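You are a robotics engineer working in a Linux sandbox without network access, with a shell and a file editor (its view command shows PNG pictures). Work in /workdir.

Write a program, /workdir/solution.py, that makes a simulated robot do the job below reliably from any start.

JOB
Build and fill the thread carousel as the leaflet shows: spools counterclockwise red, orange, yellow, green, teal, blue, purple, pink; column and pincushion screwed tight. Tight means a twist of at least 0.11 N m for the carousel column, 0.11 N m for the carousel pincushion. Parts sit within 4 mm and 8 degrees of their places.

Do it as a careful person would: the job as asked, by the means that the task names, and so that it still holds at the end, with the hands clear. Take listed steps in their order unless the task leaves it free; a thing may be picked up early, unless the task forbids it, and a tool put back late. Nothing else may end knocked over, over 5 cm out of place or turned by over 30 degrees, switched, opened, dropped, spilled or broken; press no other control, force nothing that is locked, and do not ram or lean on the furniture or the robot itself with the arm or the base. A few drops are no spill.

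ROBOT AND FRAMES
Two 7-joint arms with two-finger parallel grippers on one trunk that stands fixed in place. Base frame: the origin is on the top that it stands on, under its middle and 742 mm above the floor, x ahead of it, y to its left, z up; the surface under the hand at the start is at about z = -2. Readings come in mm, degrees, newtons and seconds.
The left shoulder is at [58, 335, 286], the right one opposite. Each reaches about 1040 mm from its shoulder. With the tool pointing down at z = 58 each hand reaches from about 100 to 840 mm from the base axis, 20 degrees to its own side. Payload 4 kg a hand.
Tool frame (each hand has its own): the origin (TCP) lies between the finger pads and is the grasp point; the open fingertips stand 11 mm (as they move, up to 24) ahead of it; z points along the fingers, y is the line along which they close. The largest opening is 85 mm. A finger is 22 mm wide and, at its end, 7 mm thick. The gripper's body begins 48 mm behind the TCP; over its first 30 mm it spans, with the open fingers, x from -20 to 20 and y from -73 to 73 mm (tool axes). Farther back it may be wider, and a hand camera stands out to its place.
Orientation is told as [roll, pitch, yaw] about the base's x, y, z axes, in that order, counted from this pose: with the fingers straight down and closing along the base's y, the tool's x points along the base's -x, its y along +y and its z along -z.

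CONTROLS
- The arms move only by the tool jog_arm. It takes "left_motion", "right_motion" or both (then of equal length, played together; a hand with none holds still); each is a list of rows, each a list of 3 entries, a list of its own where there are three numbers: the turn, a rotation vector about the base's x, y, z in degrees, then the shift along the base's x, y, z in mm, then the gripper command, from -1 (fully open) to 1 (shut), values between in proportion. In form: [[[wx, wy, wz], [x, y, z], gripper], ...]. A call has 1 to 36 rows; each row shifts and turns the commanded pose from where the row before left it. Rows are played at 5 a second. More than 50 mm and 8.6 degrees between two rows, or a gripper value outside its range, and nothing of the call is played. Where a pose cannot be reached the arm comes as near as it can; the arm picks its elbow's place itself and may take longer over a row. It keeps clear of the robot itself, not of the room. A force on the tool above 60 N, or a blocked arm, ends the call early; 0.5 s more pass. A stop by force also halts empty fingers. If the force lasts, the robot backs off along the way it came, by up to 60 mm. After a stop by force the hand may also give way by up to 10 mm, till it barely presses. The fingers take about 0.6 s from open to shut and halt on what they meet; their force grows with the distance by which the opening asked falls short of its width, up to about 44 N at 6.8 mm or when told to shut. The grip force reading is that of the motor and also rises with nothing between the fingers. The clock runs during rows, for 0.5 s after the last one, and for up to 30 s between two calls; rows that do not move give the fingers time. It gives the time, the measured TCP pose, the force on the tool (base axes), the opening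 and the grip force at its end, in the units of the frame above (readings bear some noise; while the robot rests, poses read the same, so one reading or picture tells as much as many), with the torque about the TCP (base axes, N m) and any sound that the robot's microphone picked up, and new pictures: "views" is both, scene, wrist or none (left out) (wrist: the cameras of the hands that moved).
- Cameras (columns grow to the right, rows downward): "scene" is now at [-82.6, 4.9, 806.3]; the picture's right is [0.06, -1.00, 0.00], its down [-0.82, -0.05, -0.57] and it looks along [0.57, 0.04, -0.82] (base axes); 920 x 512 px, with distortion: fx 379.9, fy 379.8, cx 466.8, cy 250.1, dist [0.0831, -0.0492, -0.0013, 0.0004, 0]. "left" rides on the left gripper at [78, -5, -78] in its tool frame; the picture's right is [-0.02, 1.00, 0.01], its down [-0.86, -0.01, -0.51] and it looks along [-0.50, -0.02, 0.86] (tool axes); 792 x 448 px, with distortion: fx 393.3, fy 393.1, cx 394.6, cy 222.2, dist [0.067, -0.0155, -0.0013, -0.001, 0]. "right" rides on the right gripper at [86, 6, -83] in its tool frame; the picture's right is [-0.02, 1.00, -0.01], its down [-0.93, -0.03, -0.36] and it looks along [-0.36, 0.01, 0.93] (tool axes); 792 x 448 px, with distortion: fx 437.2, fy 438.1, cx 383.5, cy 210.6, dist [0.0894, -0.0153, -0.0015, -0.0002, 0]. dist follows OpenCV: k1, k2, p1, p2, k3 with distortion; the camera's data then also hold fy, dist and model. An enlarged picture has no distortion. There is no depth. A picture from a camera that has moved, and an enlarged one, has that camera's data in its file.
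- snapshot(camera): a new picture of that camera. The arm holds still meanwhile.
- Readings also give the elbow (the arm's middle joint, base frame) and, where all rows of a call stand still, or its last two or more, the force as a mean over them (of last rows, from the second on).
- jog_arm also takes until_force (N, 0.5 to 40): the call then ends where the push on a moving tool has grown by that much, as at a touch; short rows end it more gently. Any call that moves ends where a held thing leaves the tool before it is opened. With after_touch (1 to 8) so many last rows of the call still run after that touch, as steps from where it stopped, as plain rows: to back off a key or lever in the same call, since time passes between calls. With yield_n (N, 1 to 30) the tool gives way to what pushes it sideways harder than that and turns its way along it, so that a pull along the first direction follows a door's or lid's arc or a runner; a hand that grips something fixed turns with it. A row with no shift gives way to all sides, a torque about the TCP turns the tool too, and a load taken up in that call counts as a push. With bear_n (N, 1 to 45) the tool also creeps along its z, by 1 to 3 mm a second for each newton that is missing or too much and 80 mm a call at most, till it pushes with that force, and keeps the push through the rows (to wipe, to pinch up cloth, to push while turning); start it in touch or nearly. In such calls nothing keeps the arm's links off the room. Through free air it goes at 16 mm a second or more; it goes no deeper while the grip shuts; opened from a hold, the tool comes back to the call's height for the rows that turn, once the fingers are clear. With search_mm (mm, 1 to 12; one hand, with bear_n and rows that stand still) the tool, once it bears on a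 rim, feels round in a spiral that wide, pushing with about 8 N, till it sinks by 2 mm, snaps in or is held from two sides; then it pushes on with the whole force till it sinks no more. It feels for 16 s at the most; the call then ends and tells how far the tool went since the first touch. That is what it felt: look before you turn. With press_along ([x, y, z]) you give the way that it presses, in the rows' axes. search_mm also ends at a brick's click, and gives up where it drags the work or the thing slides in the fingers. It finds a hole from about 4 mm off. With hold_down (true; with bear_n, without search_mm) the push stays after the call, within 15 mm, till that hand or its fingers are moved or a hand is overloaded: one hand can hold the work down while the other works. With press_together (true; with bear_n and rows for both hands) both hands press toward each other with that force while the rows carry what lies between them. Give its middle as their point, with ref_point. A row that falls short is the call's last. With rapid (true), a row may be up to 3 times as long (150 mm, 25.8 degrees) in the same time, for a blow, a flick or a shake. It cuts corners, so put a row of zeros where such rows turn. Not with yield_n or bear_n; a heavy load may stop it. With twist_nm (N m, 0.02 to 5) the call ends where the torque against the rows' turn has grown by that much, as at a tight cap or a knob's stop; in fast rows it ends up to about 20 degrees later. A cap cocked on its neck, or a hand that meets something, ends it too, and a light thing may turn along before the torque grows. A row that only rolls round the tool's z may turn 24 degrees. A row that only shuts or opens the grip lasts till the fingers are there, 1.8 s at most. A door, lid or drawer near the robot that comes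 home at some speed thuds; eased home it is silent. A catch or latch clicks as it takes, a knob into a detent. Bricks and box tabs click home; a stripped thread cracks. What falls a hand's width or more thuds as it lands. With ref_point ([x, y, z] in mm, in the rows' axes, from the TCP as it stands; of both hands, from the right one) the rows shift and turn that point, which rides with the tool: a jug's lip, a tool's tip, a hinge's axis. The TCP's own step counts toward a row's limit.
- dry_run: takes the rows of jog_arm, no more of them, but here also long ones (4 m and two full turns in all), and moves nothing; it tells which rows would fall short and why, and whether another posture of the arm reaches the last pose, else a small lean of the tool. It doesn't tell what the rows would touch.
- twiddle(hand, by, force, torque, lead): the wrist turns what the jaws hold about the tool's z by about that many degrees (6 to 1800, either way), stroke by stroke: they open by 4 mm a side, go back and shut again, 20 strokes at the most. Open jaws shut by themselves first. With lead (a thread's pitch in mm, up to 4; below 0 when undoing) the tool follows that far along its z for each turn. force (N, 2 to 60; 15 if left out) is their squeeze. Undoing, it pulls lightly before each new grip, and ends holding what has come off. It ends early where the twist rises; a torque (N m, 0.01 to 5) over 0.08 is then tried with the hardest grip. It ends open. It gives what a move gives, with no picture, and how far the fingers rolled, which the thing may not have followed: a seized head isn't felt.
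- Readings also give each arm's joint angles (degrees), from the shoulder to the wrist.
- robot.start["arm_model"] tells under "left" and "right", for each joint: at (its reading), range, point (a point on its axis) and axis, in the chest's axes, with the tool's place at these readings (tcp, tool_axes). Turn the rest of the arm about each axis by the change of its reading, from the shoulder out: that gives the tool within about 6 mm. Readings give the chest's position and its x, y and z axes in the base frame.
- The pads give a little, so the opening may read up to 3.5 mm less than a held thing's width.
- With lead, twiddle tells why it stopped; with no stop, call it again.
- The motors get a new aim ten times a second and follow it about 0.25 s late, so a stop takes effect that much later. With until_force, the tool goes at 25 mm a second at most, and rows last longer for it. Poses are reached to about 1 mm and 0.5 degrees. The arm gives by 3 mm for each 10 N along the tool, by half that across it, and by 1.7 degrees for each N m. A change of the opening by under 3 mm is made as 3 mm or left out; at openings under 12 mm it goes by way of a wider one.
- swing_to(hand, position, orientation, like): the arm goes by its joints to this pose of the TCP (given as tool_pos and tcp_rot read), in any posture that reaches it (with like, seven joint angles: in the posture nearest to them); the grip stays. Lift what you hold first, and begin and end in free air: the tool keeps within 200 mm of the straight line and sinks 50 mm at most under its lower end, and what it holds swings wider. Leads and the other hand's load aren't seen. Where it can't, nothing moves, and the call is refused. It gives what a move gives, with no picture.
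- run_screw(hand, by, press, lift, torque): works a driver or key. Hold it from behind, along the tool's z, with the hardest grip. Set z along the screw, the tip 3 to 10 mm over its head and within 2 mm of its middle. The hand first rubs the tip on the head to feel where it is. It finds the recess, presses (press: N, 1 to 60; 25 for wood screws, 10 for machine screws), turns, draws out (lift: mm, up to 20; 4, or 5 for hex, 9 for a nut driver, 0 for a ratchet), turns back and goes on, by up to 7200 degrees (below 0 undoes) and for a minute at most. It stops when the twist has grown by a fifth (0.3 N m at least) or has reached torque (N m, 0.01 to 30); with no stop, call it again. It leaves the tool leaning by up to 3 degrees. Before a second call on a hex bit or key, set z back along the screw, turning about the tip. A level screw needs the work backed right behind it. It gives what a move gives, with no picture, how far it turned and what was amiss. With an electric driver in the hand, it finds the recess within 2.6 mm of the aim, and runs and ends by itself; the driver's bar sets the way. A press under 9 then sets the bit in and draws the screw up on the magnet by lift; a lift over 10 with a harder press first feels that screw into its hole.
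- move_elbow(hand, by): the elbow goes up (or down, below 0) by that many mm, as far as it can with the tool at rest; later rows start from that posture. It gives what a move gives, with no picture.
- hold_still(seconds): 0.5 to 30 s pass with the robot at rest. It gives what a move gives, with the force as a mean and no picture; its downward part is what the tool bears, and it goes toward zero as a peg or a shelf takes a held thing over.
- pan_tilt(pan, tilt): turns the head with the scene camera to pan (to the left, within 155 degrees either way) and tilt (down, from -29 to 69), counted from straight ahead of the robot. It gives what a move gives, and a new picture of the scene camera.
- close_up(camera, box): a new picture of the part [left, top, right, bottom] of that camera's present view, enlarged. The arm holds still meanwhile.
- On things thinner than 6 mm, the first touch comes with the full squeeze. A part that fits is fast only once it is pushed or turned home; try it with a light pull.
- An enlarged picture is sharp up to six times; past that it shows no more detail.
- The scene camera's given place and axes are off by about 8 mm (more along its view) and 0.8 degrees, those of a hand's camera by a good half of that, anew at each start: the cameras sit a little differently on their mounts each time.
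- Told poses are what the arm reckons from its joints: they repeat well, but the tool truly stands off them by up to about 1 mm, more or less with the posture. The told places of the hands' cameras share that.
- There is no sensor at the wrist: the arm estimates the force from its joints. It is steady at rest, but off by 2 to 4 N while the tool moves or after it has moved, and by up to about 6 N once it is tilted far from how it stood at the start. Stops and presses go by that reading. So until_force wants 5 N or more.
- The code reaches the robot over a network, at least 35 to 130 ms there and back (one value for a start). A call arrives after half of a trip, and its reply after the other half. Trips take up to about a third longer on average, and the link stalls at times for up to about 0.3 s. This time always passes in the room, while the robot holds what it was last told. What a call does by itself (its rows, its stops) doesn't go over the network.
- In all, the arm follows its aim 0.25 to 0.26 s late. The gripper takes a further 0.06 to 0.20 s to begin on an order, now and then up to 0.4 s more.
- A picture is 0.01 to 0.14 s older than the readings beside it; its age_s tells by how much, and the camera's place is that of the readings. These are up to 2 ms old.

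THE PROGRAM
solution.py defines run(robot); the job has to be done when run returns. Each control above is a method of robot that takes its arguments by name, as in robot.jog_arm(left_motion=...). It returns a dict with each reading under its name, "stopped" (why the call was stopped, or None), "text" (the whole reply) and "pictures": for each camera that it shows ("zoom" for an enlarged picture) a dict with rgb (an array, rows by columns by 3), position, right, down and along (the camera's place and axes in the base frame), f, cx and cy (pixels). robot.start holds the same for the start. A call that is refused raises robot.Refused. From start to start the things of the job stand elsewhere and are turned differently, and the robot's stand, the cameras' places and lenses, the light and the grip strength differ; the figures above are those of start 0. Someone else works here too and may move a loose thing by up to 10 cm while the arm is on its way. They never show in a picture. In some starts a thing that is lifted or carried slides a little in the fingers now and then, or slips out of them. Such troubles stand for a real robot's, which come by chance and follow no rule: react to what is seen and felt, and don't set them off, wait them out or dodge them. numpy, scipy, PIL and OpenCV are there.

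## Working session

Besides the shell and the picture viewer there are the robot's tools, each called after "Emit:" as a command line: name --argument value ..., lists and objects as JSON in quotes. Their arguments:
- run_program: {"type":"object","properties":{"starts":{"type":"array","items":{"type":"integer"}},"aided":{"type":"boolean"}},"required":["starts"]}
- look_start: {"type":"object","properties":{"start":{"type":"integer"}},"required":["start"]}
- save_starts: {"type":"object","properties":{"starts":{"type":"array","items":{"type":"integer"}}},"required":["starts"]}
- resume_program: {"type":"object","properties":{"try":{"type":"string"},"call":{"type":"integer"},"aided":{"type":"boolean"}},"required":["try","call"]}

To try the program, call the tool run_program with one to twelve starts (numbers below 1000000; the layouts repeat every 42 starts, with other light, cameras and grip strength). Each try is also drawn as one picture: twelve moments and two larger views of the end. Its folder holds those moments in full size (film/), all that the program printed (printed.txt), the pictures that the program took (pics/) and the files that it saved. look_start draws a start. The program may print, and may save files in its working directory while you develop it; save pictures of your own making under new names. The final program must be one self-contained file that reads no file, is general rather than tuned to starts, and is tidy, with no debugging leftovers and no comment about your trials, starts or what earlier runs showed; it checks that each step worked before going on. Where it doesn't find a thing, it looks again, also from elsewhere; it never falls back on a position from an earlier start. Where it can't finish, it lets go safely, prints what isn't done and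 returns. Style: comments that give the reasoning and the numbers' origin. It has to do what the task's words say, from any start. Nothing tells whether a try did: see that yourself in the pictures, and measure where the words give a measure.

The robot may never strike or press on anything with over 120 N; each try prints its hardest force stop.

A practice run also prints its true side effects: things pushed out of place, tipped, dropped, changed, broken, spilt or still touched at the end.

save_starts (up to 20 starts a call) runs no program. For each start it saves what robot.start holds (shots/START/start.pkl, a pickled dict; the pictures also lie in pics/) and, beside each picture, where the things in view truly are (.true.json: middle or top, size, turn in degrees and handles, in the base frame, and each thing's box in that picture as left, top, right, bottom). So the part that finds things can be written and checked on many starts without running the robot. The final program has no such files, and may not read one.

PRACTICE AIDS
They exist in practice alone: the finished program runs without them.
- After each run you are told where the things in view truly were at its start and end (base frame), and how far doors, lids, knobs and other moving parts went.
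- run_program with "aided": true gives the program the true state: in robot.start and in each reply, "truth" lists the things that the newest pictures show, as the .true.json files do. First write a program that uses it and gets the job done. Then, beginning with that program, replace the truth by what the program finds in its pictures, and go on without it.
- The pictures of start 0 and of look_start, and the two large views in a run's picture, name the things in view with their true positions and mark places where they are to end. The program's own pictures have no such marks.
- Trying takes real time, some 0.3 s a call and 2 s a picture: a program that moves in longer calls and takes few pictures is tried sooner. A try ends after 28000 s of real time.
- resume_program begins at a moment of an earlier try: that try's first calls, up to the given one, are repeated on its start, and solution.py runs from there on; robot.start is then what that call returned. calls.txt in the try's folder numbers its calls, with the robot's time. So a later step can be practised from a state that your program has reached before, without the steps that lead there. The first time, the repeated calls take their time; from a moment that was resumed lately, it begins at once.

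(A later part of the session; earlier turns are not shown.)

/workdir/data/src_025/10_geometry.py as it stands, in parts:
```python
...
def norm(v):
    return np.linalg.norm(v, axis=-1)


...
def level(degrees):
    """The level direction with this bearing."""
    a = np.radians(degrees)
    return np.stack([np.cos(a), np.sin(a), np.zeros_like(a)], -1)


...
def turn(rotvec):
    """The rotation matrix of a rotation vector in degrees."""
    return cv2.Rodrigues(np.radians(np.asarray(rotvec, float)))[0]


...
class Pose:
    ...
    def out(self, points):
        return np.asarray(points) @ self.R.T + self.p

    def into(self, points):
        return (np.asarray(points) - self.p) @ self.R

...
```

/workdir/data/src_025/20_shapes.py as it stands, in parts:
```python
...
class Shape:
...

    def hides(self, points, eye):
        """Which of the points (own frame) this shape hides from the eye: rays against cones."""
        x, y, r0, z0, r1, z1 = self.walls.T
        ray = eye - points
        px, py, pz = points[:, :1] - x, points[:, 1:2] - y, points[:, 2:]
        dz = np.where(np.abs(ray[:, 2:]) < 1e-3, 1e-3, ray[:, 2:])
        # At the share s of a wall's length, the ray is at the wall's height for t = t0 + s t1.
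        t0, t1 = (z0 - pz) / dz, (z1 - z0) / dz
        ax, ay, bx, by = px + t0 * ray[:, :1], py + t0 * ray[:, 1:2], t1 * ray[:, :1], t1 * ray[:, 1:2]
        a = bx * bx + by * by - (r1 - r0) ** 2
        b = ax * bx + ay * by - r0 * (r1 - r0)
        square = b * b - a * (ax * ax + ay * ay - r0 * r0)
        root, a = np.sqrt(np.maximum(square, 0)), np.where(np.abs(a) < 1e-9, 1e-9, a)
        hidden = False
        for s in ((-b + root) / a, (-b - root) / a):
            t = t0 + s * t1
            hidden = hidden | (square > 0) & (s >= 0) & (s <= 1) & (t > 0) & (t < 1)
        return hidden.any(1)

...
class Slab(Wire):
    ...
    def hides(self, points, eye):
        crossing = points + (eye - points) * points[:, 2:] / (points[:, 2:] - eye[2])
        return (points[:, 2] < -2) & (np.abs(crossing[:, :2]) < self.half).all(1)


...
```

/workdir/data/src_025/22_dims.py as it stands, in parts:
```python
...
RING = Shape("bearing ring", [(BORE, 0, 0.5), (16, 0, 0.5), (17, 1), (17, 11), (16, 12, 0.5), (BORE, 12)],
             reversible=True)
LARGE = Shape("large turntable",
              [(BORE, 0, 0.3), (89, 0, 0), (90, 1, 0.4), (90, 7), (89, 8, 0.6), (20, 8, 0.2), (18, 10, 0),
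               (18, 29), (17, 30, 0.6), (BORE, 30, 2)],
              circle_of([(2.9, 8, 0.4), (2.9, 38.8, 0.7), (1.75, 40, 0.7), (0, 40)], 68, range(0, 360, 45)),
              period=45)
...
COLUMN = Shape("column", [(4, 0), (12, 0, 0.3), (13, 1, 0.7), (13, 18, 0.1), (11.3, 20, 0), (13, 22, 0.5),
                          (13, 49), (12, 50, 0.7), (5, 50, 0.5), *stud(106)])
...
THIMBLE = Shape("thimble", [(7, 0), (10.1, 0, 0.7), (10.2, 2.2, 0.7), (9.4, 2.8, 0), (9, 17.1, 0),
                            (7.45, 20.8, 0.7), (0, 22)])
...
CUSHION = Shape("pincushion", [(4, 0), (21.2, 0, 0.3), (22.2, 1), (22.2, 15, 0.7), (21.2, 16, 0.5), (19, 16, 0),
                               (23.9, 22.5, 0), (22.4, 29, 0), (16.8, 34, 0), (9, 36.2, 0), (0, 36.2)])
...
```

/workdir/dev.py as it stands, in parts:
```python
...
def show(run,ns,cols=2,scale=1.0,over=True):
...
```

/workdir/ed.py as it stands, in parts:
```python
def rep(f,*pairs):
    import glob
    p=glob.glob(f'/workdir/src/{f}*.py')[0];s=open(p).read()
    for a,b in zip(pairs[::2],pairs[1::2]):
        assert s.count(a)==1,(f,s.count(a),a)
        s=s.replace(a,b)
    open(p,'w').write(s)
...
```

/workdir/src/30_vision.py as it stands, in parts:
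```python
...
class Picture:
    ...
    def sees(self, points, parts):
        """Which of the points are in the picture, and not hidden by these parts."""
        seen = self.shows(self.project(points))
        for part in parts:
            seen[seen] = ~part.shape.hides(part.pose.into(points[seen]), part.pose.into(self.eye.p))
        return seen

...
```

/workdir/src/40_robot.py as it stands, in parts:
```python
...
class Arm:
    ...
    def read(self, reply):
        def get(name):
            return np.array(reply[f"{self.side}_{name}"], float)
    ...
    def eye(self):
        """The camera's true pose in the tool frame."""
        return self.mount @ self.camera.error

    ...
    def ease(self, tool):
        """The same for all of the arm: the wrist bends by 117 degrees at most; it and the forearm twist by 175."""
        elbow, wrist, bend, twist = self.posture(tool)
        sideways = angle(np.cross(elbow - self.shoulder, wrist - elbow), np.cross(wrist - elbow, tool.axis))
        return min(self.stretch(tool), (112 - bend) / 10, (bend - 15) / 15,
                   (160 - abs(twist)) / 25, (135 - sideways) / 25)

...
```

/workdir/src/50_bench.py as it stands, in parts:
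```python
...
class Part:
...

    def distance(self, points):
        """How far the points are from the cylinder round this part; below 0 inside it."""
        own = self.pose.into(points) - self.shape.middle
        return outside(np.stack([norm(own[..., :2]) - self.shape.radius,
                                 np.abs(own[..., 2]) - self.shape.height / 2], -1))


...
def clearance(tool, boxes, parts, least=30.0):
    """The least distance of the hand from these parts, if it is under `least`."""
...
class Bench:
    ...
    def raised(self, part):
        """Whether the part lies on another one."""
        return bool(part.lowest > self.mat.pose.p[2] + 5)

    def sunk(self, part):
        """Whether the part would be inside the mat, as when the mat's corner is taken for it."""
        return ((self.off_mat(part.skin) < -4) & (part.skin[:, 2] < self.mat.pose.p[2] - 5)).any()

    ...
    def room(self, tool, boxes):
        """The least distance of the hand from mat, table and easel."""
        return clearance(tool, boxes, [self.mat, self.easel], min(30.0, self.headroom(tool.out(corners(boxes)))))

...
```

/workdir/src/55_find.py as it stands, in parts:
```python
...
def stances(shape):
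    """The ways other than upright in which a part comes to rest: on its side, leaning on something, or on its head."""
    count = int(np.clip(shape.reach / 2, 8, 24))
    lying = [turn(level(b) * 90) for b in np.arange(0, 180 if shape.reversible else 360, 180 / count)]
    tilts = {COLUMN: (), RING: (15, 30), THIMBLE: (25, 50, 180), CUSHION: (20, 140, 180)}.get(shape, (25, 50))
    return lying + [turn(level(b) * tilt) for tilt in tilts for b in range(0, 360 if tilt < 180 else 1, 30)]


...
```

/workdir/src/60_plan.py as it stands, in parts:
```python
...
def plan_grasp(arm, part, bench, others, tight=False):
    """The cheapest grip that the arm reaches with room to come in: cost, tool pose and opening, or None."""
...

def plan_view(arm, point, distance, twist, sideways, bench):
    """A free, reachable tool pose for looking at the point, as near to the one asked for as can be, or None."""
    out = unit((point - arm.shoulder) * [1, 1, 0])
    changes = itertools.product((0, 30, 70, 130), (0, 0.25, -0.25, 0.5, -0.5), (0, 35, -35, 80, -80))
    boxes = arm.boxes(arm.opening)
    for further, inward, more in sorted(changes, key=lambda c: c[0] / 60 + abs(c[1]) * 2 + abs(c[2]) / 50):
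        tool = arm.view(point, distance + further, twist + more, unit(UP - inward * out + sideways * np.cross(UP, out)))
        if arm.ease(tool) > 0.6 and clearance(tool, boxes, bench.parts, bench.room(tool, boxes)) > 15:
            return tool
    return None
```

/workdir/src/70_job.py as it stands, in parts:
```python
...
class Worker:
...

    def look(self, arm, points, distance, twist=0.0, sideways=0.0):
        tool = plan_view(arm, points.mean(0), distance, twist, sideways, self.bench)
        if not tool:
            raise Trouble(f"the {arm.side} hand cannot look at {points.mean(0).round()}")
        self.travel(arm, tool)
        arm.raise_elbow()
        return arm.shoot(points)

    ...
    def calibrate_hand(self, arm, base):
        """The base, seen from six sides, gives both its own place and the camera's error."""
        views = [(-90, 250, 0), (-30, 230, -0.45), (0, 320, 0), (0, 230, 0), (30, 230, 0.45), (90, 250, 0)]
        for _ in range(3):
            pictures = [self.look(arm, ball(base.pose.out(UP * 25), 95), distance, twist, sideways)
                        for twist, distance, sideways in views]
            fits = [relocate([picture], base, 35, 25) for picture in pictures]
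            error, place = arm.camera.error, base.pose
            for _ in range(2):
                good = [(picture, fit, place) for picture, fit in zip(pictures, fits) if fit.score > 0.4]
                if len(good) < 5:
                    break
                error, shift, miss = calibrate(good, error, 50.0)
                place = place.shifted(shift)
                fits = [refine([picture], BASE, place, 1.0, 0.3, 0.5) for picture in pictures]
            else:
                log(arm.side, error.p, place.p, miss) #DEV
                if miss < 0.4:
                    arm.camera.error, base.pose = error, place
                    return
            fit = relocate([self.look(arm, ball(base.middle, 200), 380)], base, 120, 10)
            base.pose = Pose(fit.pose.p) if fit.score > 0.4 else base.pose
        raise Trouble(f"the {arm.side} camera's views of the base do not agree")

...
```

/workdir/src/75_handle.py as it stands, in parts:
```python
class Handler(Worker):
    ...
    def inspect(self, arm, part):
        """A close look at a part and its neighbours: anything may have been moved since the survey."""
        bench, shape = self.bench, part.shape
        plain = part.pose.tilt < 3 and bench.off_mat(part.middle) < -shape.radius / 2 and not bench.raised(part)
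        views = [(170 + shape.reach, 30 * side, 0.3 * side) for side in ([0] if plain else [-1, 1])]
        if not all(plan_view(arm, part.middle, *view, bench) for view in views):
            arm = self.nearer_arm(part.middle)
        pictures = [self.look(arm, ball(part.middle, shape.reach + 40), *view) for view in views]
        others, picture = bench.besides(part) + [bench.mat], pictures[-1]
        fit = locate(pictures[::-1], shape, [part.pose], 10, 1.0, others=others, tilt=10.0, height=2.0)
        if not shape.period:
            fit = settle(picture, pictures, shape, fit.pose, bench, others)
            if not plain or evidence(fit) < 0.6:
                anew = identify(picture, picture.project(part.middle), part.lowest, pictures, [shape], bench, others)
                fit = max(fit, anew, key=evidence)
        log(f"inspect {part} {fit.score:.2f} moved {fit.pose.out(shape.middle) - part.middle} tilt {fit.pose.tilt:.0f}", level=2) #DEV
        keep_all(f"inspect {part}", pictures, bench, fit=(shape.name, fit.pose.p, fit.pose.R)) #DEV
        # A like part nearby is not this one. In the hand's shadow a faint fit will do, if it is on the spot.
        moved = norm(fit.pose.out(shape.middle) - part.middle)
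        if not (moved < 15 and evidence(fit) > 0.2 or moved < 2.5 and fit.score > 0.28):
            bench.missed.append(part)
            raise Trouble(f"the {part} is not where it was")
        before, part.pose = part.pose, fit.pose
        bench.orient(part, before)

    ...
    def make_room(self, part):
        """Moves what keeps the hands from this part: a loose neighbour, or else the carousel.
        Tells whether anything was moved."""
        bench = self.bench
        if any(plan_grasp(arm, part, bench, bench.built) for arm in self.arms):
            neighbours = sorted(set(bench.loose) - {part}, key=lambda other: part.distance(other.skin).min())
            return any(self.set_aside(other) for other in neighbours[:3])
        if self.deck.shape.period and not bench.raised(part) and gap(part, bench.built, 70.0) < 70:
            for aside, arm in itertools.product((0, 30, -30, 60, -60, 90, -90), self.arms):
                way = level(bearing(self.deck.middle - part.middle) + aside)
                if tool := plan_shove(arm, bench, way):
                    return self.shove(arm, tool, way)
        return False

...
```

```bash
cd /workdir && cat src/80_build*; cat devlib.py; cat tr.sh
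```

```text
class Builder(Handler):
    """Puts the carousel together. `in_hand` is the part last taken for seating, until it is seen to sit."""

    in_hand = None
    patience = 7

    @property
    def steps_done(self):
        return len(self.bench.built) - 1 if self.bench else 0

    def plan_mount(self, arm, part, seat, held):
        """The tool pose that seats a part held like this, and the opening for letting go, or None."""
        others, shape, width = self.bench.besides(part), part.shape, HOLDS[part.shape][0]
        best, most = None, -np.inf
        for yaw, play in itertools.product(range(0, 360, 10), (5, 3.5)):
            tool = Pose(seat.p, turn(UP * yaw)) @ held.inverse()
            ease = min(arm.ease(tool), arm.ease(tool.shifted(UP * (ENTRY[shape] + 15))))
            if ease > 0:
                boxes = arm.boxes(width + 2 * play)
                free = clearance(tool, boxes, others, min(7.0, self.bench.room(tool, boxes)))
                merit = free + play + 2 * min(ease, 1.5) - arm.strain(tool) / 2
                if free > 1 and merit > most:
                    best, most = (tool, width + 2 * play), merit
        return best

    def able(self, part, seat):
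        """The arms that could bring the part to this seat, the nearer one first."""
        return [arm for arm in sorted(self.arms, key=lambda arm: norm(seat.p - arm.shoulder))
                if self.plan_mount(arm, part, seat, held_straight(part.shape))]

    def straddle(self, part, higher):
        """Brings open fingers round a part on the carousel's axis, that much higher than
        where they held it at first. Gives the arm and its opening."""
        arm = self.nearer_arm(part.middle)
        own = self.deck.pose.inverse() @ part.pose
        self.sight([self.look(arm, ball(self.deck.middle, self.deck.shape.reach), 240, twist) for twist in (-50, 50)])
        part.pose = self.deck.pose @ own
        plan = self.plan_mount(arm, part, part.pose.shifted(UP * higher), held_straight(part.shape))
        if not plan:
            raise Trouble(f"the {part} is out of reach")
        tool, opening = plan
        arm.jaws(opening)
        self.travel(arm, tool.shifted(UP * 80))
        if arm.feel(tool) > 2.5:
            raise Trouble(f"the fingers met something on the way to the {part}")
        arm.load, arm.held = part, arm.tool.inverse() @ part.pose
        return arm, opening

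    def spin_deck(self):
        """Turns the upper turntable on by its hub, which brings its far pins within reach."""
        deck = self.deck
        arm, opening = self.straddle(deck, 7)
        riders = [(part, deck.pose.inverse() @ part.pose) for part in self.on_deck()]
        arm.jaws(0)
        arm.roll(-38)
        log(f"SPIN {arm.opening} F {arm.force}") #DEV
        for part, own in riders:
            part.pose = deck.pose @ own
        self.let_go(arm, opening)

    def slip_on(self, arm, index):
        """Lowers the held part over its pin. Gives the opening for letting go."""
        part, shape = arm.load, arm.load.shape
        entry = ENTRY[shape]
        for attempt in range(4):
            plan = self.plan_mount(arm, part, self.seat(index), arm.held)
            if not plan:
                raise Trouble(f"the {arm.side} hand cannot seat the {part}")
            tool, opening = plan
            if shape.period:
                self.travel(arm, tool.shifted(UP * (entry + 12)))
            else:
                # Held a little aside, the part leaves the pin in view. One camera sees both, so its errors cancel.
                self.travel(arm, tool.shifted(UP * (entry + 15) - tool.R[:, 0] * (shape.radius + 2)))
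                self.sight([arm.shoot(ball(self.deck.middle, self.deck.shape.radius))])
            self.gauge(arm)
            upright = part.pose.turned(swing(part.pose.axis, UP), part.pose.p)
            tool = Pose(self.seat(index).p, upright.R) @ arm.held.inverse()
            self.travel(arm, tool.shifted(UP * (entry + 9)))
            arm.trim(tool.shifted(UP * (entry + 3)))
            log(f"   over {arm.tool.p - tool.p} F {arm.force}", level=2) #DEV
            # A screwed part stops where its thread begins.
            end = tool.p[2] + THREAD * (shape in SCREWED)
            arm.feel(arm.aim.shifted(UP * (end - arm.tool.p[2])), slow=7.0)
            log(f"   down {arm.tool.p - tool.p} F {arm.force}", level=2) #DEV
            # Feeling round for the hole would drag a turntable along, so a pin gets a second look first.
            if arm.tool.p[2] - end > 3 and (attempt or not STEPS[index][2].period):
                arm.play([arm.aim] * 3, bear_n=8, search_mm=3)
                arm.feel(arm.aim.shifted(UP * (end - arm.tool.p[2])))
                log(f"SEARCH {part} {arm.tool.p - tool.p}") #DEV
            if arm.tool.p[2] - end < 3:
                return opening
            log(f"JAM {part} {arm.tool.p[2] - end:.1f}") #DEV
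            arm.move(arm.aim.shifted(UP * (tool.p[2] + entry + 10 - arm.tool.p[2])), stride=8.0)
        raise Trouble(f"the {part} does not go on")

    def is_seated(self, arm, part, index, twists=(None, 60, -60), proud=0.0):
        """Whether the part is on its seat, or at most `proud` mm over it. Looks from
        where the hand is (twist None) and if need be from elsewhere."""
        points = np.vstack([ball(self.deck.middle, self.deck.shape.radius),
                            ball(self.seat(index).out(part.shape.middle), part.shape.reach)])
        for twist in twists:
            picture = arm.shoot(points) if twist is None else self.look(arm, points, 230, twist)
            if not part.shape.period:
                self.sight([picture])
            seat = self.seat(index)
            guesses = [Pose(seat.p + UP * z, turn(UP * bearing(part.pose.R[:, 0]))) for z in {0.0, proud}]
            fit = locate([picture], part.shape, guesses, 3, 0.8, others=self.bench.built, tilt=5.0, height=2.0)
            log(f"   seated {fit.score:.2f} off {fit.pose.p - seat.p} tilt {fit.pose.tilt:.1f}", level=2) #DEV
            keep_all("seated", [picture], self.bench, fit=(part.shape.name, fit.pose.p, fit.pose.R)) #DEV
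            if fit.score > 0.3 and norm(fit.pose.p - seat.p) < 3.5 + proud and fit.pose.tilt < 6:
                part.pose = seat.spun(bearing(fit.pose.R[:, 0] @ seat.R))
                return True
        return False

    def fetch(self, index):
        """Gets a part for this step into a hand that can seat it, setting it up or passing it on as need be."""
        shape, colour, host, _ = STEPS[index]
        parts = [part for part in self.bench.loose if (part.shape, part.colour) == (shape, colour)]
        if not parts:
            raise Trouble(f"no {Part(shape, None, colour)} is in view")
        # One that has fallen onto the carousel would be in the way of its fellows.
        parts = list(filter(self.bench.raised, parts)) or parts
        for _ in range(12):
            if not (able := self.able(parts[0], self.seat(index))):
                if not host.period:
                    raise Trouble("the carousel is out of reach")
                self.spin_deck()
                continue
            chosen = self.choose(parts, able)
            if not chosen and self.make_room(parts[0]):
                continue
            if not (chosen := chosen or self.choose(parts, able, tight=True)):
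                raise Trouble(f"the {parts[0]} is hemmed in")
            arm, part, _ = chosen
            if shape.period:
                # A turntable in the hand hides the spindle, so the hand looks at that first.
                points = ball(self.deck.middle, self.deck.shape.reach)
                self.sight([self.look(arm, points, 260, twist) for twist in (-70, 70)],
                           maybe_hidden=gap(part, self.bench.built) < 3)
            if self.pick(*chosen) and arm in able:
                return arm
            self.put_down(arm, able)
        raise Trouble(f"no hand gets the {shape.name} to its seat")

    def screw(self, arm):
        """Turns the part down its thread from where that begins, and tries how tight it is."""
        part, lowest = arm.load, arm.tool.p[2] - THREAD - 1
        for attempt in range(4):
            arm.twiddle(360 * (THREAD / PITCH + 1))
            # A trial is off by up to 0.05 N m. On the slim column the pads give, and only longer ones tell.
            twists = []
            for degrees in (4, 12, 22, 32, 17):
                twists.append(arm.twist(degrees))
                if twists[-1] > TIGHT + 0.17:
                    return
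            if np.mean(twists[1:]) > TIGHT + 0.05 / (1 + attempt):
                return
            # A thread that has not caught leaves the part where it was, and the fingers too low on it.
            if arm.tool.p[2] < lowest:
                arm.move(arm.aim.shifted(UP * THREAD))
        raise Trouble(f"the {part} does not come tight")

    def screw_again(self, part, index):
        """Takes hold of a part that was left standing on its stud, and screws it tight."""
        part.pose = self.seat(index)
        arm, opening = self.straddle(part, THREAD)
        self.screw(arm)
        self.let_go(arm, opening)

    def do_step(self, index):
        if STEPS[index][0] is LARGE:
            self.clear_round_base()
        arm = self.fetch(index)
        part = self.in_hand = arm.load
        opening = self.slip_on(arm, index)
        if part.shape in SCREWED:
            checkpoint(self, "screw") #DEV
            self.screw(arm)
        self.let_go(arm, opening)
        if not self.is_seated(arm, part, index):
            raise Trouble(f"the {part} is not on its seat")
        self.tick_off(part)

    def tick_off(self, part):
        self.bench.loose.remove(part)
        self.bench.built.append(part)
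        self.in_hand = None

    def back_off(self):
        """Draws the working hand straight out of wherever it is, and parks it. Gives it if it still holds a part."""
        if arm := self.active:
            if arm.grip < 1:
                arm.load = None
            if arm.tool.p[2] < arm.home.p[2]:
                arm.go(arm.aim.shifted(75 * (UP if arm.load else -arm.aim.axis)), stride=10.0)
            self.park()
        return next((arm for arm in self.arms if arm.load), None)

    def take_stock(self, index):
        """After trouble nothing is taken for granted: frees the hand, and finds the carousel and all parts anew."""
        holder = self.back_off()
        wide = self.head.shoot(ball(self.deck.middle, 220))
        part, near = None if holder else self.in_hand, self.nearer_arm(self.deck.middle)
        # A turntable that got onto its spindle hides the deck under it.
        seated = part and part.shape.period and self.is_seated(near, part, index, [0])
        if not seated:
            self.sight([wide], 130, maybe_hidden=True)
        if holder:
            self.travel(holder, holder.home)
            self.put_down(holder, self.arms)
        elif part and (seated or self.is_seated(near, part, index, [0, 60], THREAD * (part.shape in SCREWED))):
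            if part.shape in SCREWED:
                self.screw_again(part, index)
            if self.is_seated(self.active, part, index, [0, 60, -60]):
                return self.tick_off(part)
        self.in_hand = None
        self.survey()

    def build(self):
        """Works through the steps. Each gets several tries."""
        failures = 0
        while self.steps_done < len(STEPS):
            try:
                if not self.ready:
                    self.get_ready()
                    self.survey()
                elif failures:
                    self.take_stock(self.steps_done)
                checkpoint(self, self.steps_done) #DEV
                if self.steps_done < len(STEPS):
                    self.do_step(self.steps_done)
                failures = 0
            except (Trouble, self.robot.Refused) as trouble:
                log("TROUBLE", trouble, level=1) #DEV
                checkpoint(self, "trouble") #DEV
                failures += 1
                if failures > self.patience:
                    return self.give_up(trouble)
        self.park()

    def empty_hand(self):
        for arm in self.arms:
            if arm.load:
                self.put_down(arm, self.arms)

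    def give_up(self, reason):
        """Sets down what is in hand, takes the hands away and tells what is left to do."""
        for action in (self.back_off, self.empty_hand, self.park):
            try:
                action()
            except (Trouble, self.robot.Refused) as trouble:
                print(f"While clearing the hands: {trouble}.")
        left = [str(Part(shape, None, colour)) for shape, colour, _, _ in STEPS[self.steps_done:]]
        print(f"Stopped because {reason}. Not yet on the carousel: {', '.join(left)}.")

import pickle,time,traceback,os
np.set_printoptions(precision=1,suppress=True,linewidth=170)
_LOGF=open('log.txt','w');_PICF=open('pics.pkl','wb')
class Proxy:
    def __init__(s,r): s.r=r;s.truth=None;s.n=0;s.t=0;s.start=r.start;s.Refused=r.Refused
    def __getattr__(s,k):
        f=getattr(s.r,k)
        def g(**a):
            s.n+=1;out=f(**a);s.t=out.get('time',s.t)
            odd=[l[:150] for l in out['text'].split('\n') if not l.startswith(('left_','right_','chest','head','time','left joints','right joints','fingers r','strokes'))]
            if odd and k not in('close_up','pan_tilt'): log('   !',k,*odd,level=2)
            if 'truth' in out:
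                s.truth=out['truth']
            return out
        return g
PX=None
def log(*a,level=1):
    print(f'[{PX.n} {PX.t:.0f}s]',*a,file=_LOGF,flush=True)
    if level<=SHOW: print(f'[{PX.n}]',*a)
SHOW=0
def keep_all(tag,pics,bench,**k):
    st=[(p.shape.name,p.pose.p,p.pose.R,p.colour) for p in [bench.mat,bench.easel]+bench.parts]
    pickle.dump(dict(tag=tag,n=PX.n,truth=PX.truth,nbuilt=len(bench.built),state=st,pics=[dict(tag=tag,png=cv2.imencode('.png',p.rgb)[1],cov=cv2.imencode('.png',p.covered)[1],f=p.f,centre=p.centre,told=(p.told.p,p.told.R),eye=(p.eye.p,p.eye.R)) for p in pics],**k),_PICF);_PICF.flush()
SHAPES={s.name:s for s in(BASE,RING,LARGE,SPOOL,COLUMN,SMALL,BOBBIN,THIMBLE,COLLAR,CUSHION,MAT,EASEL)}
class _P(pickle.Pickler):
    def persistent_id(s,o):
        if isinstance(o,Proxy): return 'robot'
        if isinstance(o,(Shape,Wire)): return o.name
        if isinstance(o,type) and globals().get(o.__name__) is o and o.__name__!='Rotation': return '#'+o.__name__
class _U(pickle.Unpickler):
    def persistent_load(s,k): return PX if k=='robot' else globals()[k[1:]] if k[0]=='#' else SHAPES[k]
def checkpoint(job,name):
    log('checkpoint',name,level=2)
    with open(f'state_{PX.n}.pkl','wb') as f:_P(f).dump(job)
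def restore(path):
    PX.n=int(path.split('_')[-1][:-4]);return _U(open(path,'rb')).load()
#!/bin/bash
for d in runs/$1_start*; do echo "== $d $(grep -E '   twist' $d/log.txt | awk '{printf "%s ",$4}') | $(grep -E '   twiddle [0-9]' $d/log.txt | awk '{printf "%d%s ",$4,($5=="None"?"":"!")}')"; grep -E "TROUBLE|JAM|SEARCH|LAG|PARK|Error|crack" $d/log.txt | cut -c1-${2:-130}; done
```

```bash
cd /workdir && for s in 51 54; do echo == $s; grep -n -E "DROP|TROUBLE|survey|SHOVE|put down" runs/029_start$s/log.txt | tail -14 | cut -c1-260; done; echo == 46; grep -n -E "DROP|TROUBLE|survey|SHOVE|put down" runs/029_start46/log.txt | tail -12 | cut -c1-260; cat t33.py; cat t37.py; cat t34.py; cat t22.py
```

```text
== 51
144:[367 766s] DROP 9 pink spool row 11 of 18 at [  3.6 135.1 107.2]
146:[368 769s] TROUBLE the pink spool was dropped
155:[402 825s] survey 11 / 11 14 pink spool [521.  91.  18.] t88 e1.7 margin (91, 'pink')
161:[414 870s] put down pink spool at [525.6 176.9   4.9] tilt 0 tool [-0.3 -0.6 -0.7]
176:[446 933s] DROP 10 column row 11 of 15 at [ -5.1 -44.8 107.1]
177:[447 936s] TROUBLE the column was dropped
190:[517 1130s] survey 9 / 10 30  margin 0
192:[517 1130s] TROUBLE no column is in view
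201:[580 1340s] survey 9 / 10 30  margin 0
203:[580 1340s] TROUBLE no column is in view
212:[644 1552s] survey 9 / 10 30  margin 0
214:[644 1552s] TROUBLE no column is in view
223:[707 1762s] survey 9 / 10 30  margin 0
225:[707 1762s] TROUBLE no column is in view
== 54
139:[342 626s] survey 15 / 15 14  margin (13, 'purple')
184:[427 766s] DROP 9 pink spool row 12 of 16 at [ 71.3  65.5 106.6]
186:[428 770s] TROUBLE the pink spool was dropped
195:[463 828s] survey 11 / 11 14  margin (97, 'pink')
210:[490 877s] DROP 10 column row 10 of 15 at [ 16.2 -65.1 106. ]
211:[491 880s] TROUBLE the column was dropped
224:[560 1077s] survey 9 / 10 30  margin 0
226:[560 1077s] TROUBLE no column is in view
235:[623 1290s] survey 9 / 10 30  margin 0
237:[623 1290s] TROUBLE no column is in view
246:[687 1504s] survey 9 / 10 30  margin 0
248:[687 1504s] TROUBLE no column is in view
257:[751 1719s] survey 9 / 10 30  margin 0
259:[751 1719s] TROUBLE no column is in view
== 46
335:[976 2341s] survey 3 / 4 30 thimble [311. 100.   3.] t87 e1.1 margin 0
341:[987 2393s] put down thimble at [355.6 210.7  14.4] tilt 90 tool [-0.  0. -1.]
347:[1003 2433s] put down thimble at [525.8 240.9   5.8] tilt 9 tool [-0.2 -0.6 -0.7]
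359:[1029 2484s] TROUBLE no thimble is in view
363:[1060 2538s] survey 3 / 3 14  margin 0
366:[1063 2565s] TROUBLE the thimble is not where it was
372:[1132 2768s] survey 3 / 3 30 thimble [467. 110.  59.] t39 e0.2 margin 0
374:[1132 2768s] TROUBLE the thimble is hemmed in
380:[1202 3006s] survey 3 / 3 30 thimble [ 659. -349.   15.] t83 e0.4 margin 0
383:[1206 3046s] TROUBLE the thimble is not where it was
387:[1235 3095s] survey 3 / 3 14 thimble [472. 116.  66.] t39 e0.4 margin 0
389:[1235 3095s] TROUBLE the thimble is hemmed in
exec(open('dev.py').read())
ims=[]
for d in sorted(glob.glob(f'runs/{sys.argv[1]}*')):
    r=[r for r in recs(d[5:]) if r['tag']=='survey'][-1];b=bench_of(r);c=Pose(b.built[0].pose.p+UP*20)
    P=[pic_of(l) for l in r['pics']]
    p=best_views(P[1:7],c.p)[0]
    ims.append(label(crop(p,p.rgb,LARGE,c,260,1.75),d[5:]))
sheet(ims,5)
exec(open('dev.py').read())
ims=[]
for run,pt in (('028_start47',(590,-135,14)),('028_start60',(508,-166,10)),('028_start53',(478,16,80))):
    r=[r for r in recs(run) if r['tag']=='survey'][-1];pt=np.array(pt,float)
    b=bench_of(r);P=[pic_of(l) for l in r['pics']][1:];bv=best_views(P,pt);row=[]
    for i,p in enumerate(P):
        if p.shows(p.project(ball(pt,12))).mean()>.5: row.append(label(crop(p,p.rgb,BOBBIN,Pose(pt),150,7),f'{i} {"*"*(p in bv)}'))
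    ims+=(row+[row[0]*0]*9)[:9]
sheet(ims,9)
exec(open('dev.py').read())
import io
class Proxy: pass
PX=None
class _U(pickle.Unpickler):
    def persistent_load(s,k): return PX if k=='robot' else globals()[k[1:]] if k[0]=='#' else SHAPES[k]
def st(p): return _U(open(p,'rb')).load()
if __name__=='__main__':
  for f in sorted(glob.glob('runs/025_start47/state_*.pkl'),key=lambda f:int(f.split('_')[-1][:-4]))[-6:]:
    j=st(f);a=j.arms[1];print(f,a.joints,a.tool.p,a.tool.axis,a.elbow,a.posture(a.tool))
# collect distinct surveys into data/surveys/*.pkl
exec(open('dev.py').read())
import os
os.makedirs('data/surveys',exist_ok=True)
for d in sorted(sum([glob.glob(f'runs/{a}*') for a in sys.argv[1:]],[])):
    seen=set()
    for r in recs(d[5:]):
        if r['tag']=='survey':
            b=bench_of(r);key=(len(b.built),len(b.loose))
            if key in seen: continue
            seen.add(key);pickle.dump(r,open(f'data/surveys/{d[5:]}_{r["n"]}.pkl','wb'))
```

```bash
cd /workdir && cat dev.py && export OMP_NUM_THREADS=1 OPENBLAS_NUM_THREADS=1 && timeout 500 python3 t33.py 029
```

```text
import glob,pickle,time,sys
import numpy as np
np.set_printoptions(precision=2,suppress=True,linewidth=170)
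for _f in sorted(glob.glob('/workdir/src/[0-8]*.py')):
    exec(compile(open(_f).read(),_f,'exec'))
def draw(pic,items,up=1,im=None,col=(0,255,0)):
    if im is None: im=cv2.resize(pic.rgb,None,fx=up,fy=up,interpolation=cv2.INTER_CUBIC)
    for sh,pose in items:
        o,px,n,w=trace(pic,sh,pose,6/up)
        for u in px: cv2.circle(im,tuple(np.round(((u+.5)*up-.5)*16).astype(int).tolist()),12,col,-1,cv2.LINE_AA,4)
    return im
def crop(pic,im,sh,pose,size=380,k=1.15):
    up=im.shape[0]/pic.rgb.shape[0]
    m=pose.out(sh.middle);c=(pic.project(m)+.5)*up;r=sh.reach*pic.scale(m)*up*k;s=size/2/r
    if s<.8: im=cv2.GaussianBlur(im,(0,0),.35/s)
    return cv2.warpAffine(im,np.array([[s,0,size/2-c[0]*s],[0,s,size/2-c[1]*s]]),(size,size),flags=cv2.INTER_CUBIC)
def label(im,t):
    im=np.ascontiguousarray(im)
    for k,l in enumerate(t.split('\n')):
        cv2.putText(im,l,(3,13+14*k),0,.42,(0,0,0),3);cv2.putText(im,l,(3,13+14*k),0,.42,(255,255,255),1)
    return im
def sheet(ims,cols,out='/workdir/pics/m.png'):
    h=max(i.shape[0] for i in ims);w=max(i.shape[1] for i in ims)
    M=np.zeros((h*((len(ims)+cols-1)//cols),w*cols,3),np.uint8)
    for k,i in enumerate(ims): M[k//cols*h:k//cols*h+i.shape[0],k%cols*w:k%cols*w+i.shape[1]]=i
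    cv2.imwrite(out,M[...,::-1])
def pic_of(l):
    p=Picture(dict(rgb=cv2.imdecode(l['png'],1),f=l['f'],cx=l['centre'][0],cy=l['centre'][1],position=l['told'][0],right=l['told'][1][:,0],down=l['told'][1][:,1],along=l['told'][1][:,2]))
    p.eye=Pose(*l['eye']);p.covered=cv2.imdecode(l['cov'],0);p.tag=l['tag'];p.l=l;return p
def load(f):
    D=pickle.load(open(f,'rb'));D['pics']=[pic_of(l) for l in D['log']];return D
def loadsv(s):
    D=load(f'/workdir/data/sv{s}.pkl')
    try:
        for p,e in zip(D['pics'],pickle.load(open(f'/workdir/data/eyes{s}.pkl','rb'))):p.eye=Pose(*e)
    except FileNotFoundError: pass
    return D
def views(pics,sh,pose,size=250,k=1.5):
    return [crop(p,draw(p,[(sh,pose)],4),sh,pose,size,k) for p in pics if p.shows(p.project(pose.out(sh.middle)[None])).all()]
SHAPES={s.name:s for s in(BASE,RING,LARGE,SPOOL,COLUMN,SMALL,BOBBIN,THIMBLE,COLLAR,CUSHION,MAT,EASEL)}
def recs(run):
    f=open(glob.glob(f'/workdir/runs/{run}/pics.pkl')[0],'rb');out=[]
    while 1:
        try: out.append(pickle.load(f))
        except Exception: return out
def bench_of(r):
    P=[Part(SHAPES[n],Pose(p,R),c) for n,p,R,c in r['state']];b=Bench(P[0],P[1],P[2]);b.built=P[2:2+r['nbuilt']];b.loose=P[2+r['nbuilt']:];return b
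def show(run,ns,cols=2,scale=1.0,over=True):
    ims=[]
    for r in recs(run):
        if r['n'] in ns:
            for l in r['pics']:
                p=pic_of(l)
                items=[(SHAPES[r['fit'][0]],Pose(*r['fit'][1:]))] if 'fit' in r else [(q.shape,q.pose) for q in bench_of(r).parts]
                im=draw(p,items if over else [],1)
                ims.append(label(cv2.resize(im,None,fx=scale,fy=scale,interpolation=cv2.INTER_AREA),f"{r['n']} {r['tag']}"))
    sheet(ims,cols)
```

View /workdir/pics/m.png

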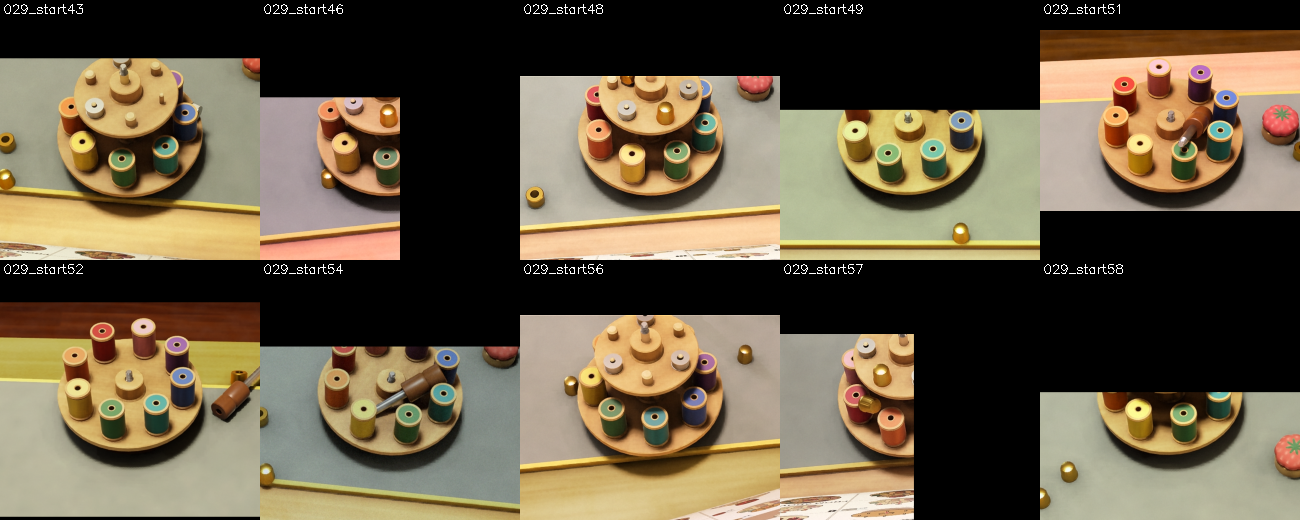

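```bash
cd /workdir && sed -n 355,376p runs/029_start46/log.txt | cut -c1-200; export OMP_NUM_THREADS=1 OPENBLAS_NUM_THREADS=1; cat > t44.py <<'E'
exec(open('dev.py').read())
show('029_start46',[1062,1063],2,.8)
E
timeout 300 python3 t44.py; cat t23.py
```

```text
[1026 2482s]    down [-0.3  0.1  0.1] F [0.9 0.4 0.6]
[1029 2484s]    sight small turntable 0.50 pins 0.42 shift [ 0.  -0.2  0.1] spin -0.0 tilt 0.3
[1029 2484s]    seated 0.56 off [-0.1  0.4 -0.2] tilt 1.4
[1029 2484s] checkpoint 17
[1029 2484s] TROUBLE no thimble is in view
[1029 2484s] checkpoint trouble
[1032 2492s]    sight small turntable 0.55 pins 0.47 shift [ 0.1  0.1 -0.3] spin 0.1 tilt 0.1
[1060 2538s]    sight small turntable 0.50 pins 0.48 shift [-0.5  0.2  0.3] spin -0.1 tilt 0.1
[1060 2538s] survey 3 / 3 14  margin 0
[1060 2538s] checkpoint 17
[1063 2565s] inspect thimble 0.25 moved [-1.3 -0.6  0. ] tilt 0
[1063 2565s] TROUBLE the thimble is not where it was
[1063 2565s] checkpoint trouble
[1066 2571s]    sight small turntable 0.55 pins 0.47 shift [ 0.6 -0.2 -0.3] spin 0.1 tilt 0.1
[1092 2615s]    sight small turntable 0.51 pins 0.49 shift [-0.4  0.2  0.1] spin -0.1 tilt 0.1
[1112 2686s]    sight small turntable 0.49 pins 0.51 shift [-0.1 -0.1 -0.2] spin -0.0 tilt 0.2
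[1132 2768s]    sight small turntable 0.50 pins 0.48 shift [-0.   0.   0.3] spin 0.1 tilt 0.1
[1132 2768s] survey 3 / 3 30 thimble [467. 110.  59.] t39 e0.2 margin 0
[1132 2768s] checkpoint 17
[1132 2768s] TROUBLE the thimble is hemmed in
[1132 2768s] checkpoint trouble
[1135 2806s]    sight small turntable 0.55 pins 0.48 shift [ 0.5 -0.2 -0.2] spin 0.1 tilt 0.1
# rerun find_parts on recorded surveys, compare with truth / the recorded state
exec(open('dev.py').read())
import os,multiprocessing as mp
cv2.setNumThreads(1);DEBUG=os.environ.get("DBG")
def one(f):
    r=pickle.load(open(f,'rb'));b=bench_of(r);P=[pic_of(l) for l in r['pics'][1:]]
    t=time.time()
    wanted=[s[0] for s in STEPS[len(b.built)-1:] if not s[0].period]
    discs=[p for p in b.loose if p.shape.period];old=b.loose
    found=find_parts(P,wanted,b,b.built+discs)
    out=[]
    for p in found:
        key=p.shape.name.split()[-1]
        dt=min([norm(np.array(x['centre'])-p.middle) for x in r['truth'] if key in x['name']],default=99)
        do=min([norm(q.middle-p.middle) for q in old if q.shape is p.shape],default=99)
        out.append((p.shape.name,p.middle,p.pose.tilt,evidence(p.fit),p.fit.score,dt,do,len(best_views(P,p.middle))))
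    return os.path.basename(f)[:-4],len(wanted),out,time.time()-t
if __name__=='__main__':
    fs=sorted(sum([glob.glob(f'data/surveys/{a}.pkl') for a in sys.argv[2:]],[]))
    res=[]
    with mp.Pool(2) as pool:
        for name,n,out,t in pool.imap(one,fs):
            res.append((name,n,out))
            odd=[f'{o[0][:5]}{o[1].round()} t{o[2]:.0f} e{o[3]:.2f} dt{o[5]:.0f} do{o[6]:.0f} v{o[7]}' for o in out if o[3]<.6 or o[6]>3]
            if odd or len(out)!=n: print(name,len(out),'/',n,f'{t:.0f}s',*odd,flush=True)
    pickle.dump(res,open(f'data/{sys.argv[1]}.pkl','wb'))
    for s in SHAPES:
        e=[o[3] for _,_,out in res for o in out if o[0]==s]
        if e: print(s,len(e),np.percentile(e,[0,5,25,50]))
```

View /workdir/pics/m.png

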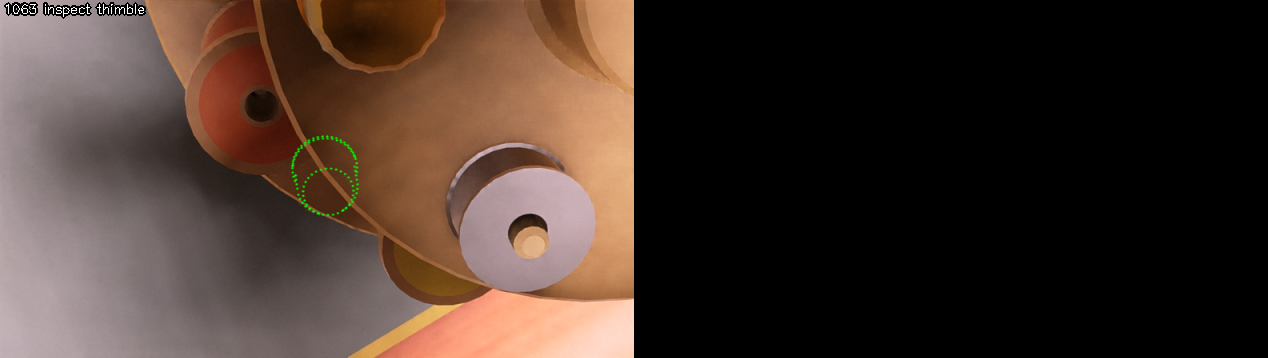

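```bash
cd /workdir && cat ed.py && python3 - <<'E'
from ed import *
rep('60','''def plan_view(arm, point, distance, twist, sideways, bench):
    """A free, reachable tool pose for looking at the point, as near to the one asked for as can be, or None."""''','''def plan_view(arm, bench, point, distance, twist, sideways, past):
    """A free, reachable tool pose that shows the point `past` these parts,
    as near to the one asked for as can be, or None."""''',
'''        if arm.ease(tool) > 0.6 and clearance(tool, boxes, bench.parts, bench.room(tool, boxes)) > 15:
            return tool''','''        if (arm.ease(tool) > 0.6 and clearance(tool, boxes, bench.parts, bench.room(tool, boxes)) > 15
                and not any(part.hides(point[None], tool.out(arm.eye.p)).any() for part in past)):
            return tool''')
rep('30','''~part.shape.hides(part.pose.into(points[seen]), part.pose.into(self.eye.p))''','''~part.hides(points[seen], self.eye.p)''')
rep('50','''    def distance(self, points):
        """How far the points are from the cyl''','''    def hides(self, points, eye):
        return self.shape.hides(self.pose.into(points), self.pose.into(eye))

    def distance(self, points):
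        """How far the points are from the cyl''',
'''    def sunk(self, part):''','''    def roofed(self, part):
        """Whether the part is under the large turntable's rim."""
        return not self.raised(part) and any(other.shape is LARGE and norm((part.middle - other.middle)[:2]) < LARGE.radius + 3
                                             for other in self.built)

    def sunk(self, part):''')
rep('70','''twist=0.0, sideways=0.0):
        tool = plan_view(arm, points.mean(0), distance, twist, sideways, self.bench)''','''twist=0.0, sideways=0.0, past=()):
        tool = plan_view(arm, self.bench, points.mean(0), distance, twist, sideways, past)''')
rep('75','''0.3 * side) for side in ([0] if plain else [-1, 1])]
        if not all(plan_view(arm, part.middle, *view, bench) for view in views):''','''0.3 * side, past) for side in ([0] if plain else [-1, 1])]
        if not all(plan_view(arm, bench, part.middle, *view) for view in views):''',
'''        views = [(170''','''        past = () if bench.raised(part) or bench.roofed(part) else bench.built
        views = [(170''',
'''        for _ in range(3):
            pairs =''','''        parts = [part for part in parts if tight or not self.bench.roofed(part)]
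        for _ in range(3):
            pairs =''',
'''        if any(plan_grasp(arm, part, bench, bench.built) for arm in self.arms):''','''        if not bench.roofed(part) and any(plan_grasp(arm, part, bench, bench.built) for arm in self.arms):''')
rep('55','''    tilts = {COLUMN: (), RING: (15, 30), THIMBLE: (25, 50, 180), CUSHION: (20, 140, 180)}.get(shape, (25, 50))
    return lying + [turn(level(b) * tilt) for tilt in tilts for b in range(0, 360 if tilt < 180 else 1, 30)]''','''    tilts = {COLUMN: (50, 70, 110), RING: (15, 30), THIMBLE: (25, 50, 180), CUSHION: (20, 140, 180)}.get(shape, (25, 50))
    step = 10 if shape is COLUMN else 30
    return lying + [turn(level(b) * tilt) for tilt in tilts for b in range(0, 360 if tilt < 180 else 1, step)]''')
E
grep -n "plan_view" src/*; export OMP_NUM_THREADS=1 OPENBLAS_NUM_THREADS=1; timeout 200 python3 t22.py 029_start51 029_start54; timeout 350 python3 t23.py x '029_start51_517' '029_start54_560'
```

```text
def rep(f,*pairs):
    import glob
    p=glob.glob(f'/workdir/src/{f}*.py')[0];s=open(p).read()
    for a,b in zip(pairs[::2],pairs[1::2]):
        assert s.count(a)==1,(f,s.count(a),a)
        s=s.replace(a,b)
    open(p,'w').write(s)
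def between(f,a,b,new):
    import glob
    p=glob.glob(f'/workdir/src/{f}*.py')[0];s=open(p).read()
    i=s.index(a);j=s.index(b,i+1) if b else len(s)
    open(p,'w').write(s[:i]+new+s[j:])
src/60_plan.py:179:def plan_view(arm, bench, point, distance, twist, sideways, past):
src/70_job.py:54:        tool = plan_view(arm, self.bench, points.mean(0), distance, twist, sideways, past)
src/75_handle.py:11:        if not all(plan_view(arm, bench, part.middle, *view) for view in views):
029_start51_517 9 / 9 214s colum[526. -60.  83.] t61 e2.32 dt99 do99 v3
029_start54_560 8 / 9 217s
column 1 [2.32 2.32 2.32 2.32]
bobbin 6 [0.99 1.   1.04 1.06]
thimble 6 [1.22 1.24 1.31 1.41]
collar 2 [1.1  1.11 1.12 1.14]
pincushion 2 [1.67 1.68 1.7  1.74]
```

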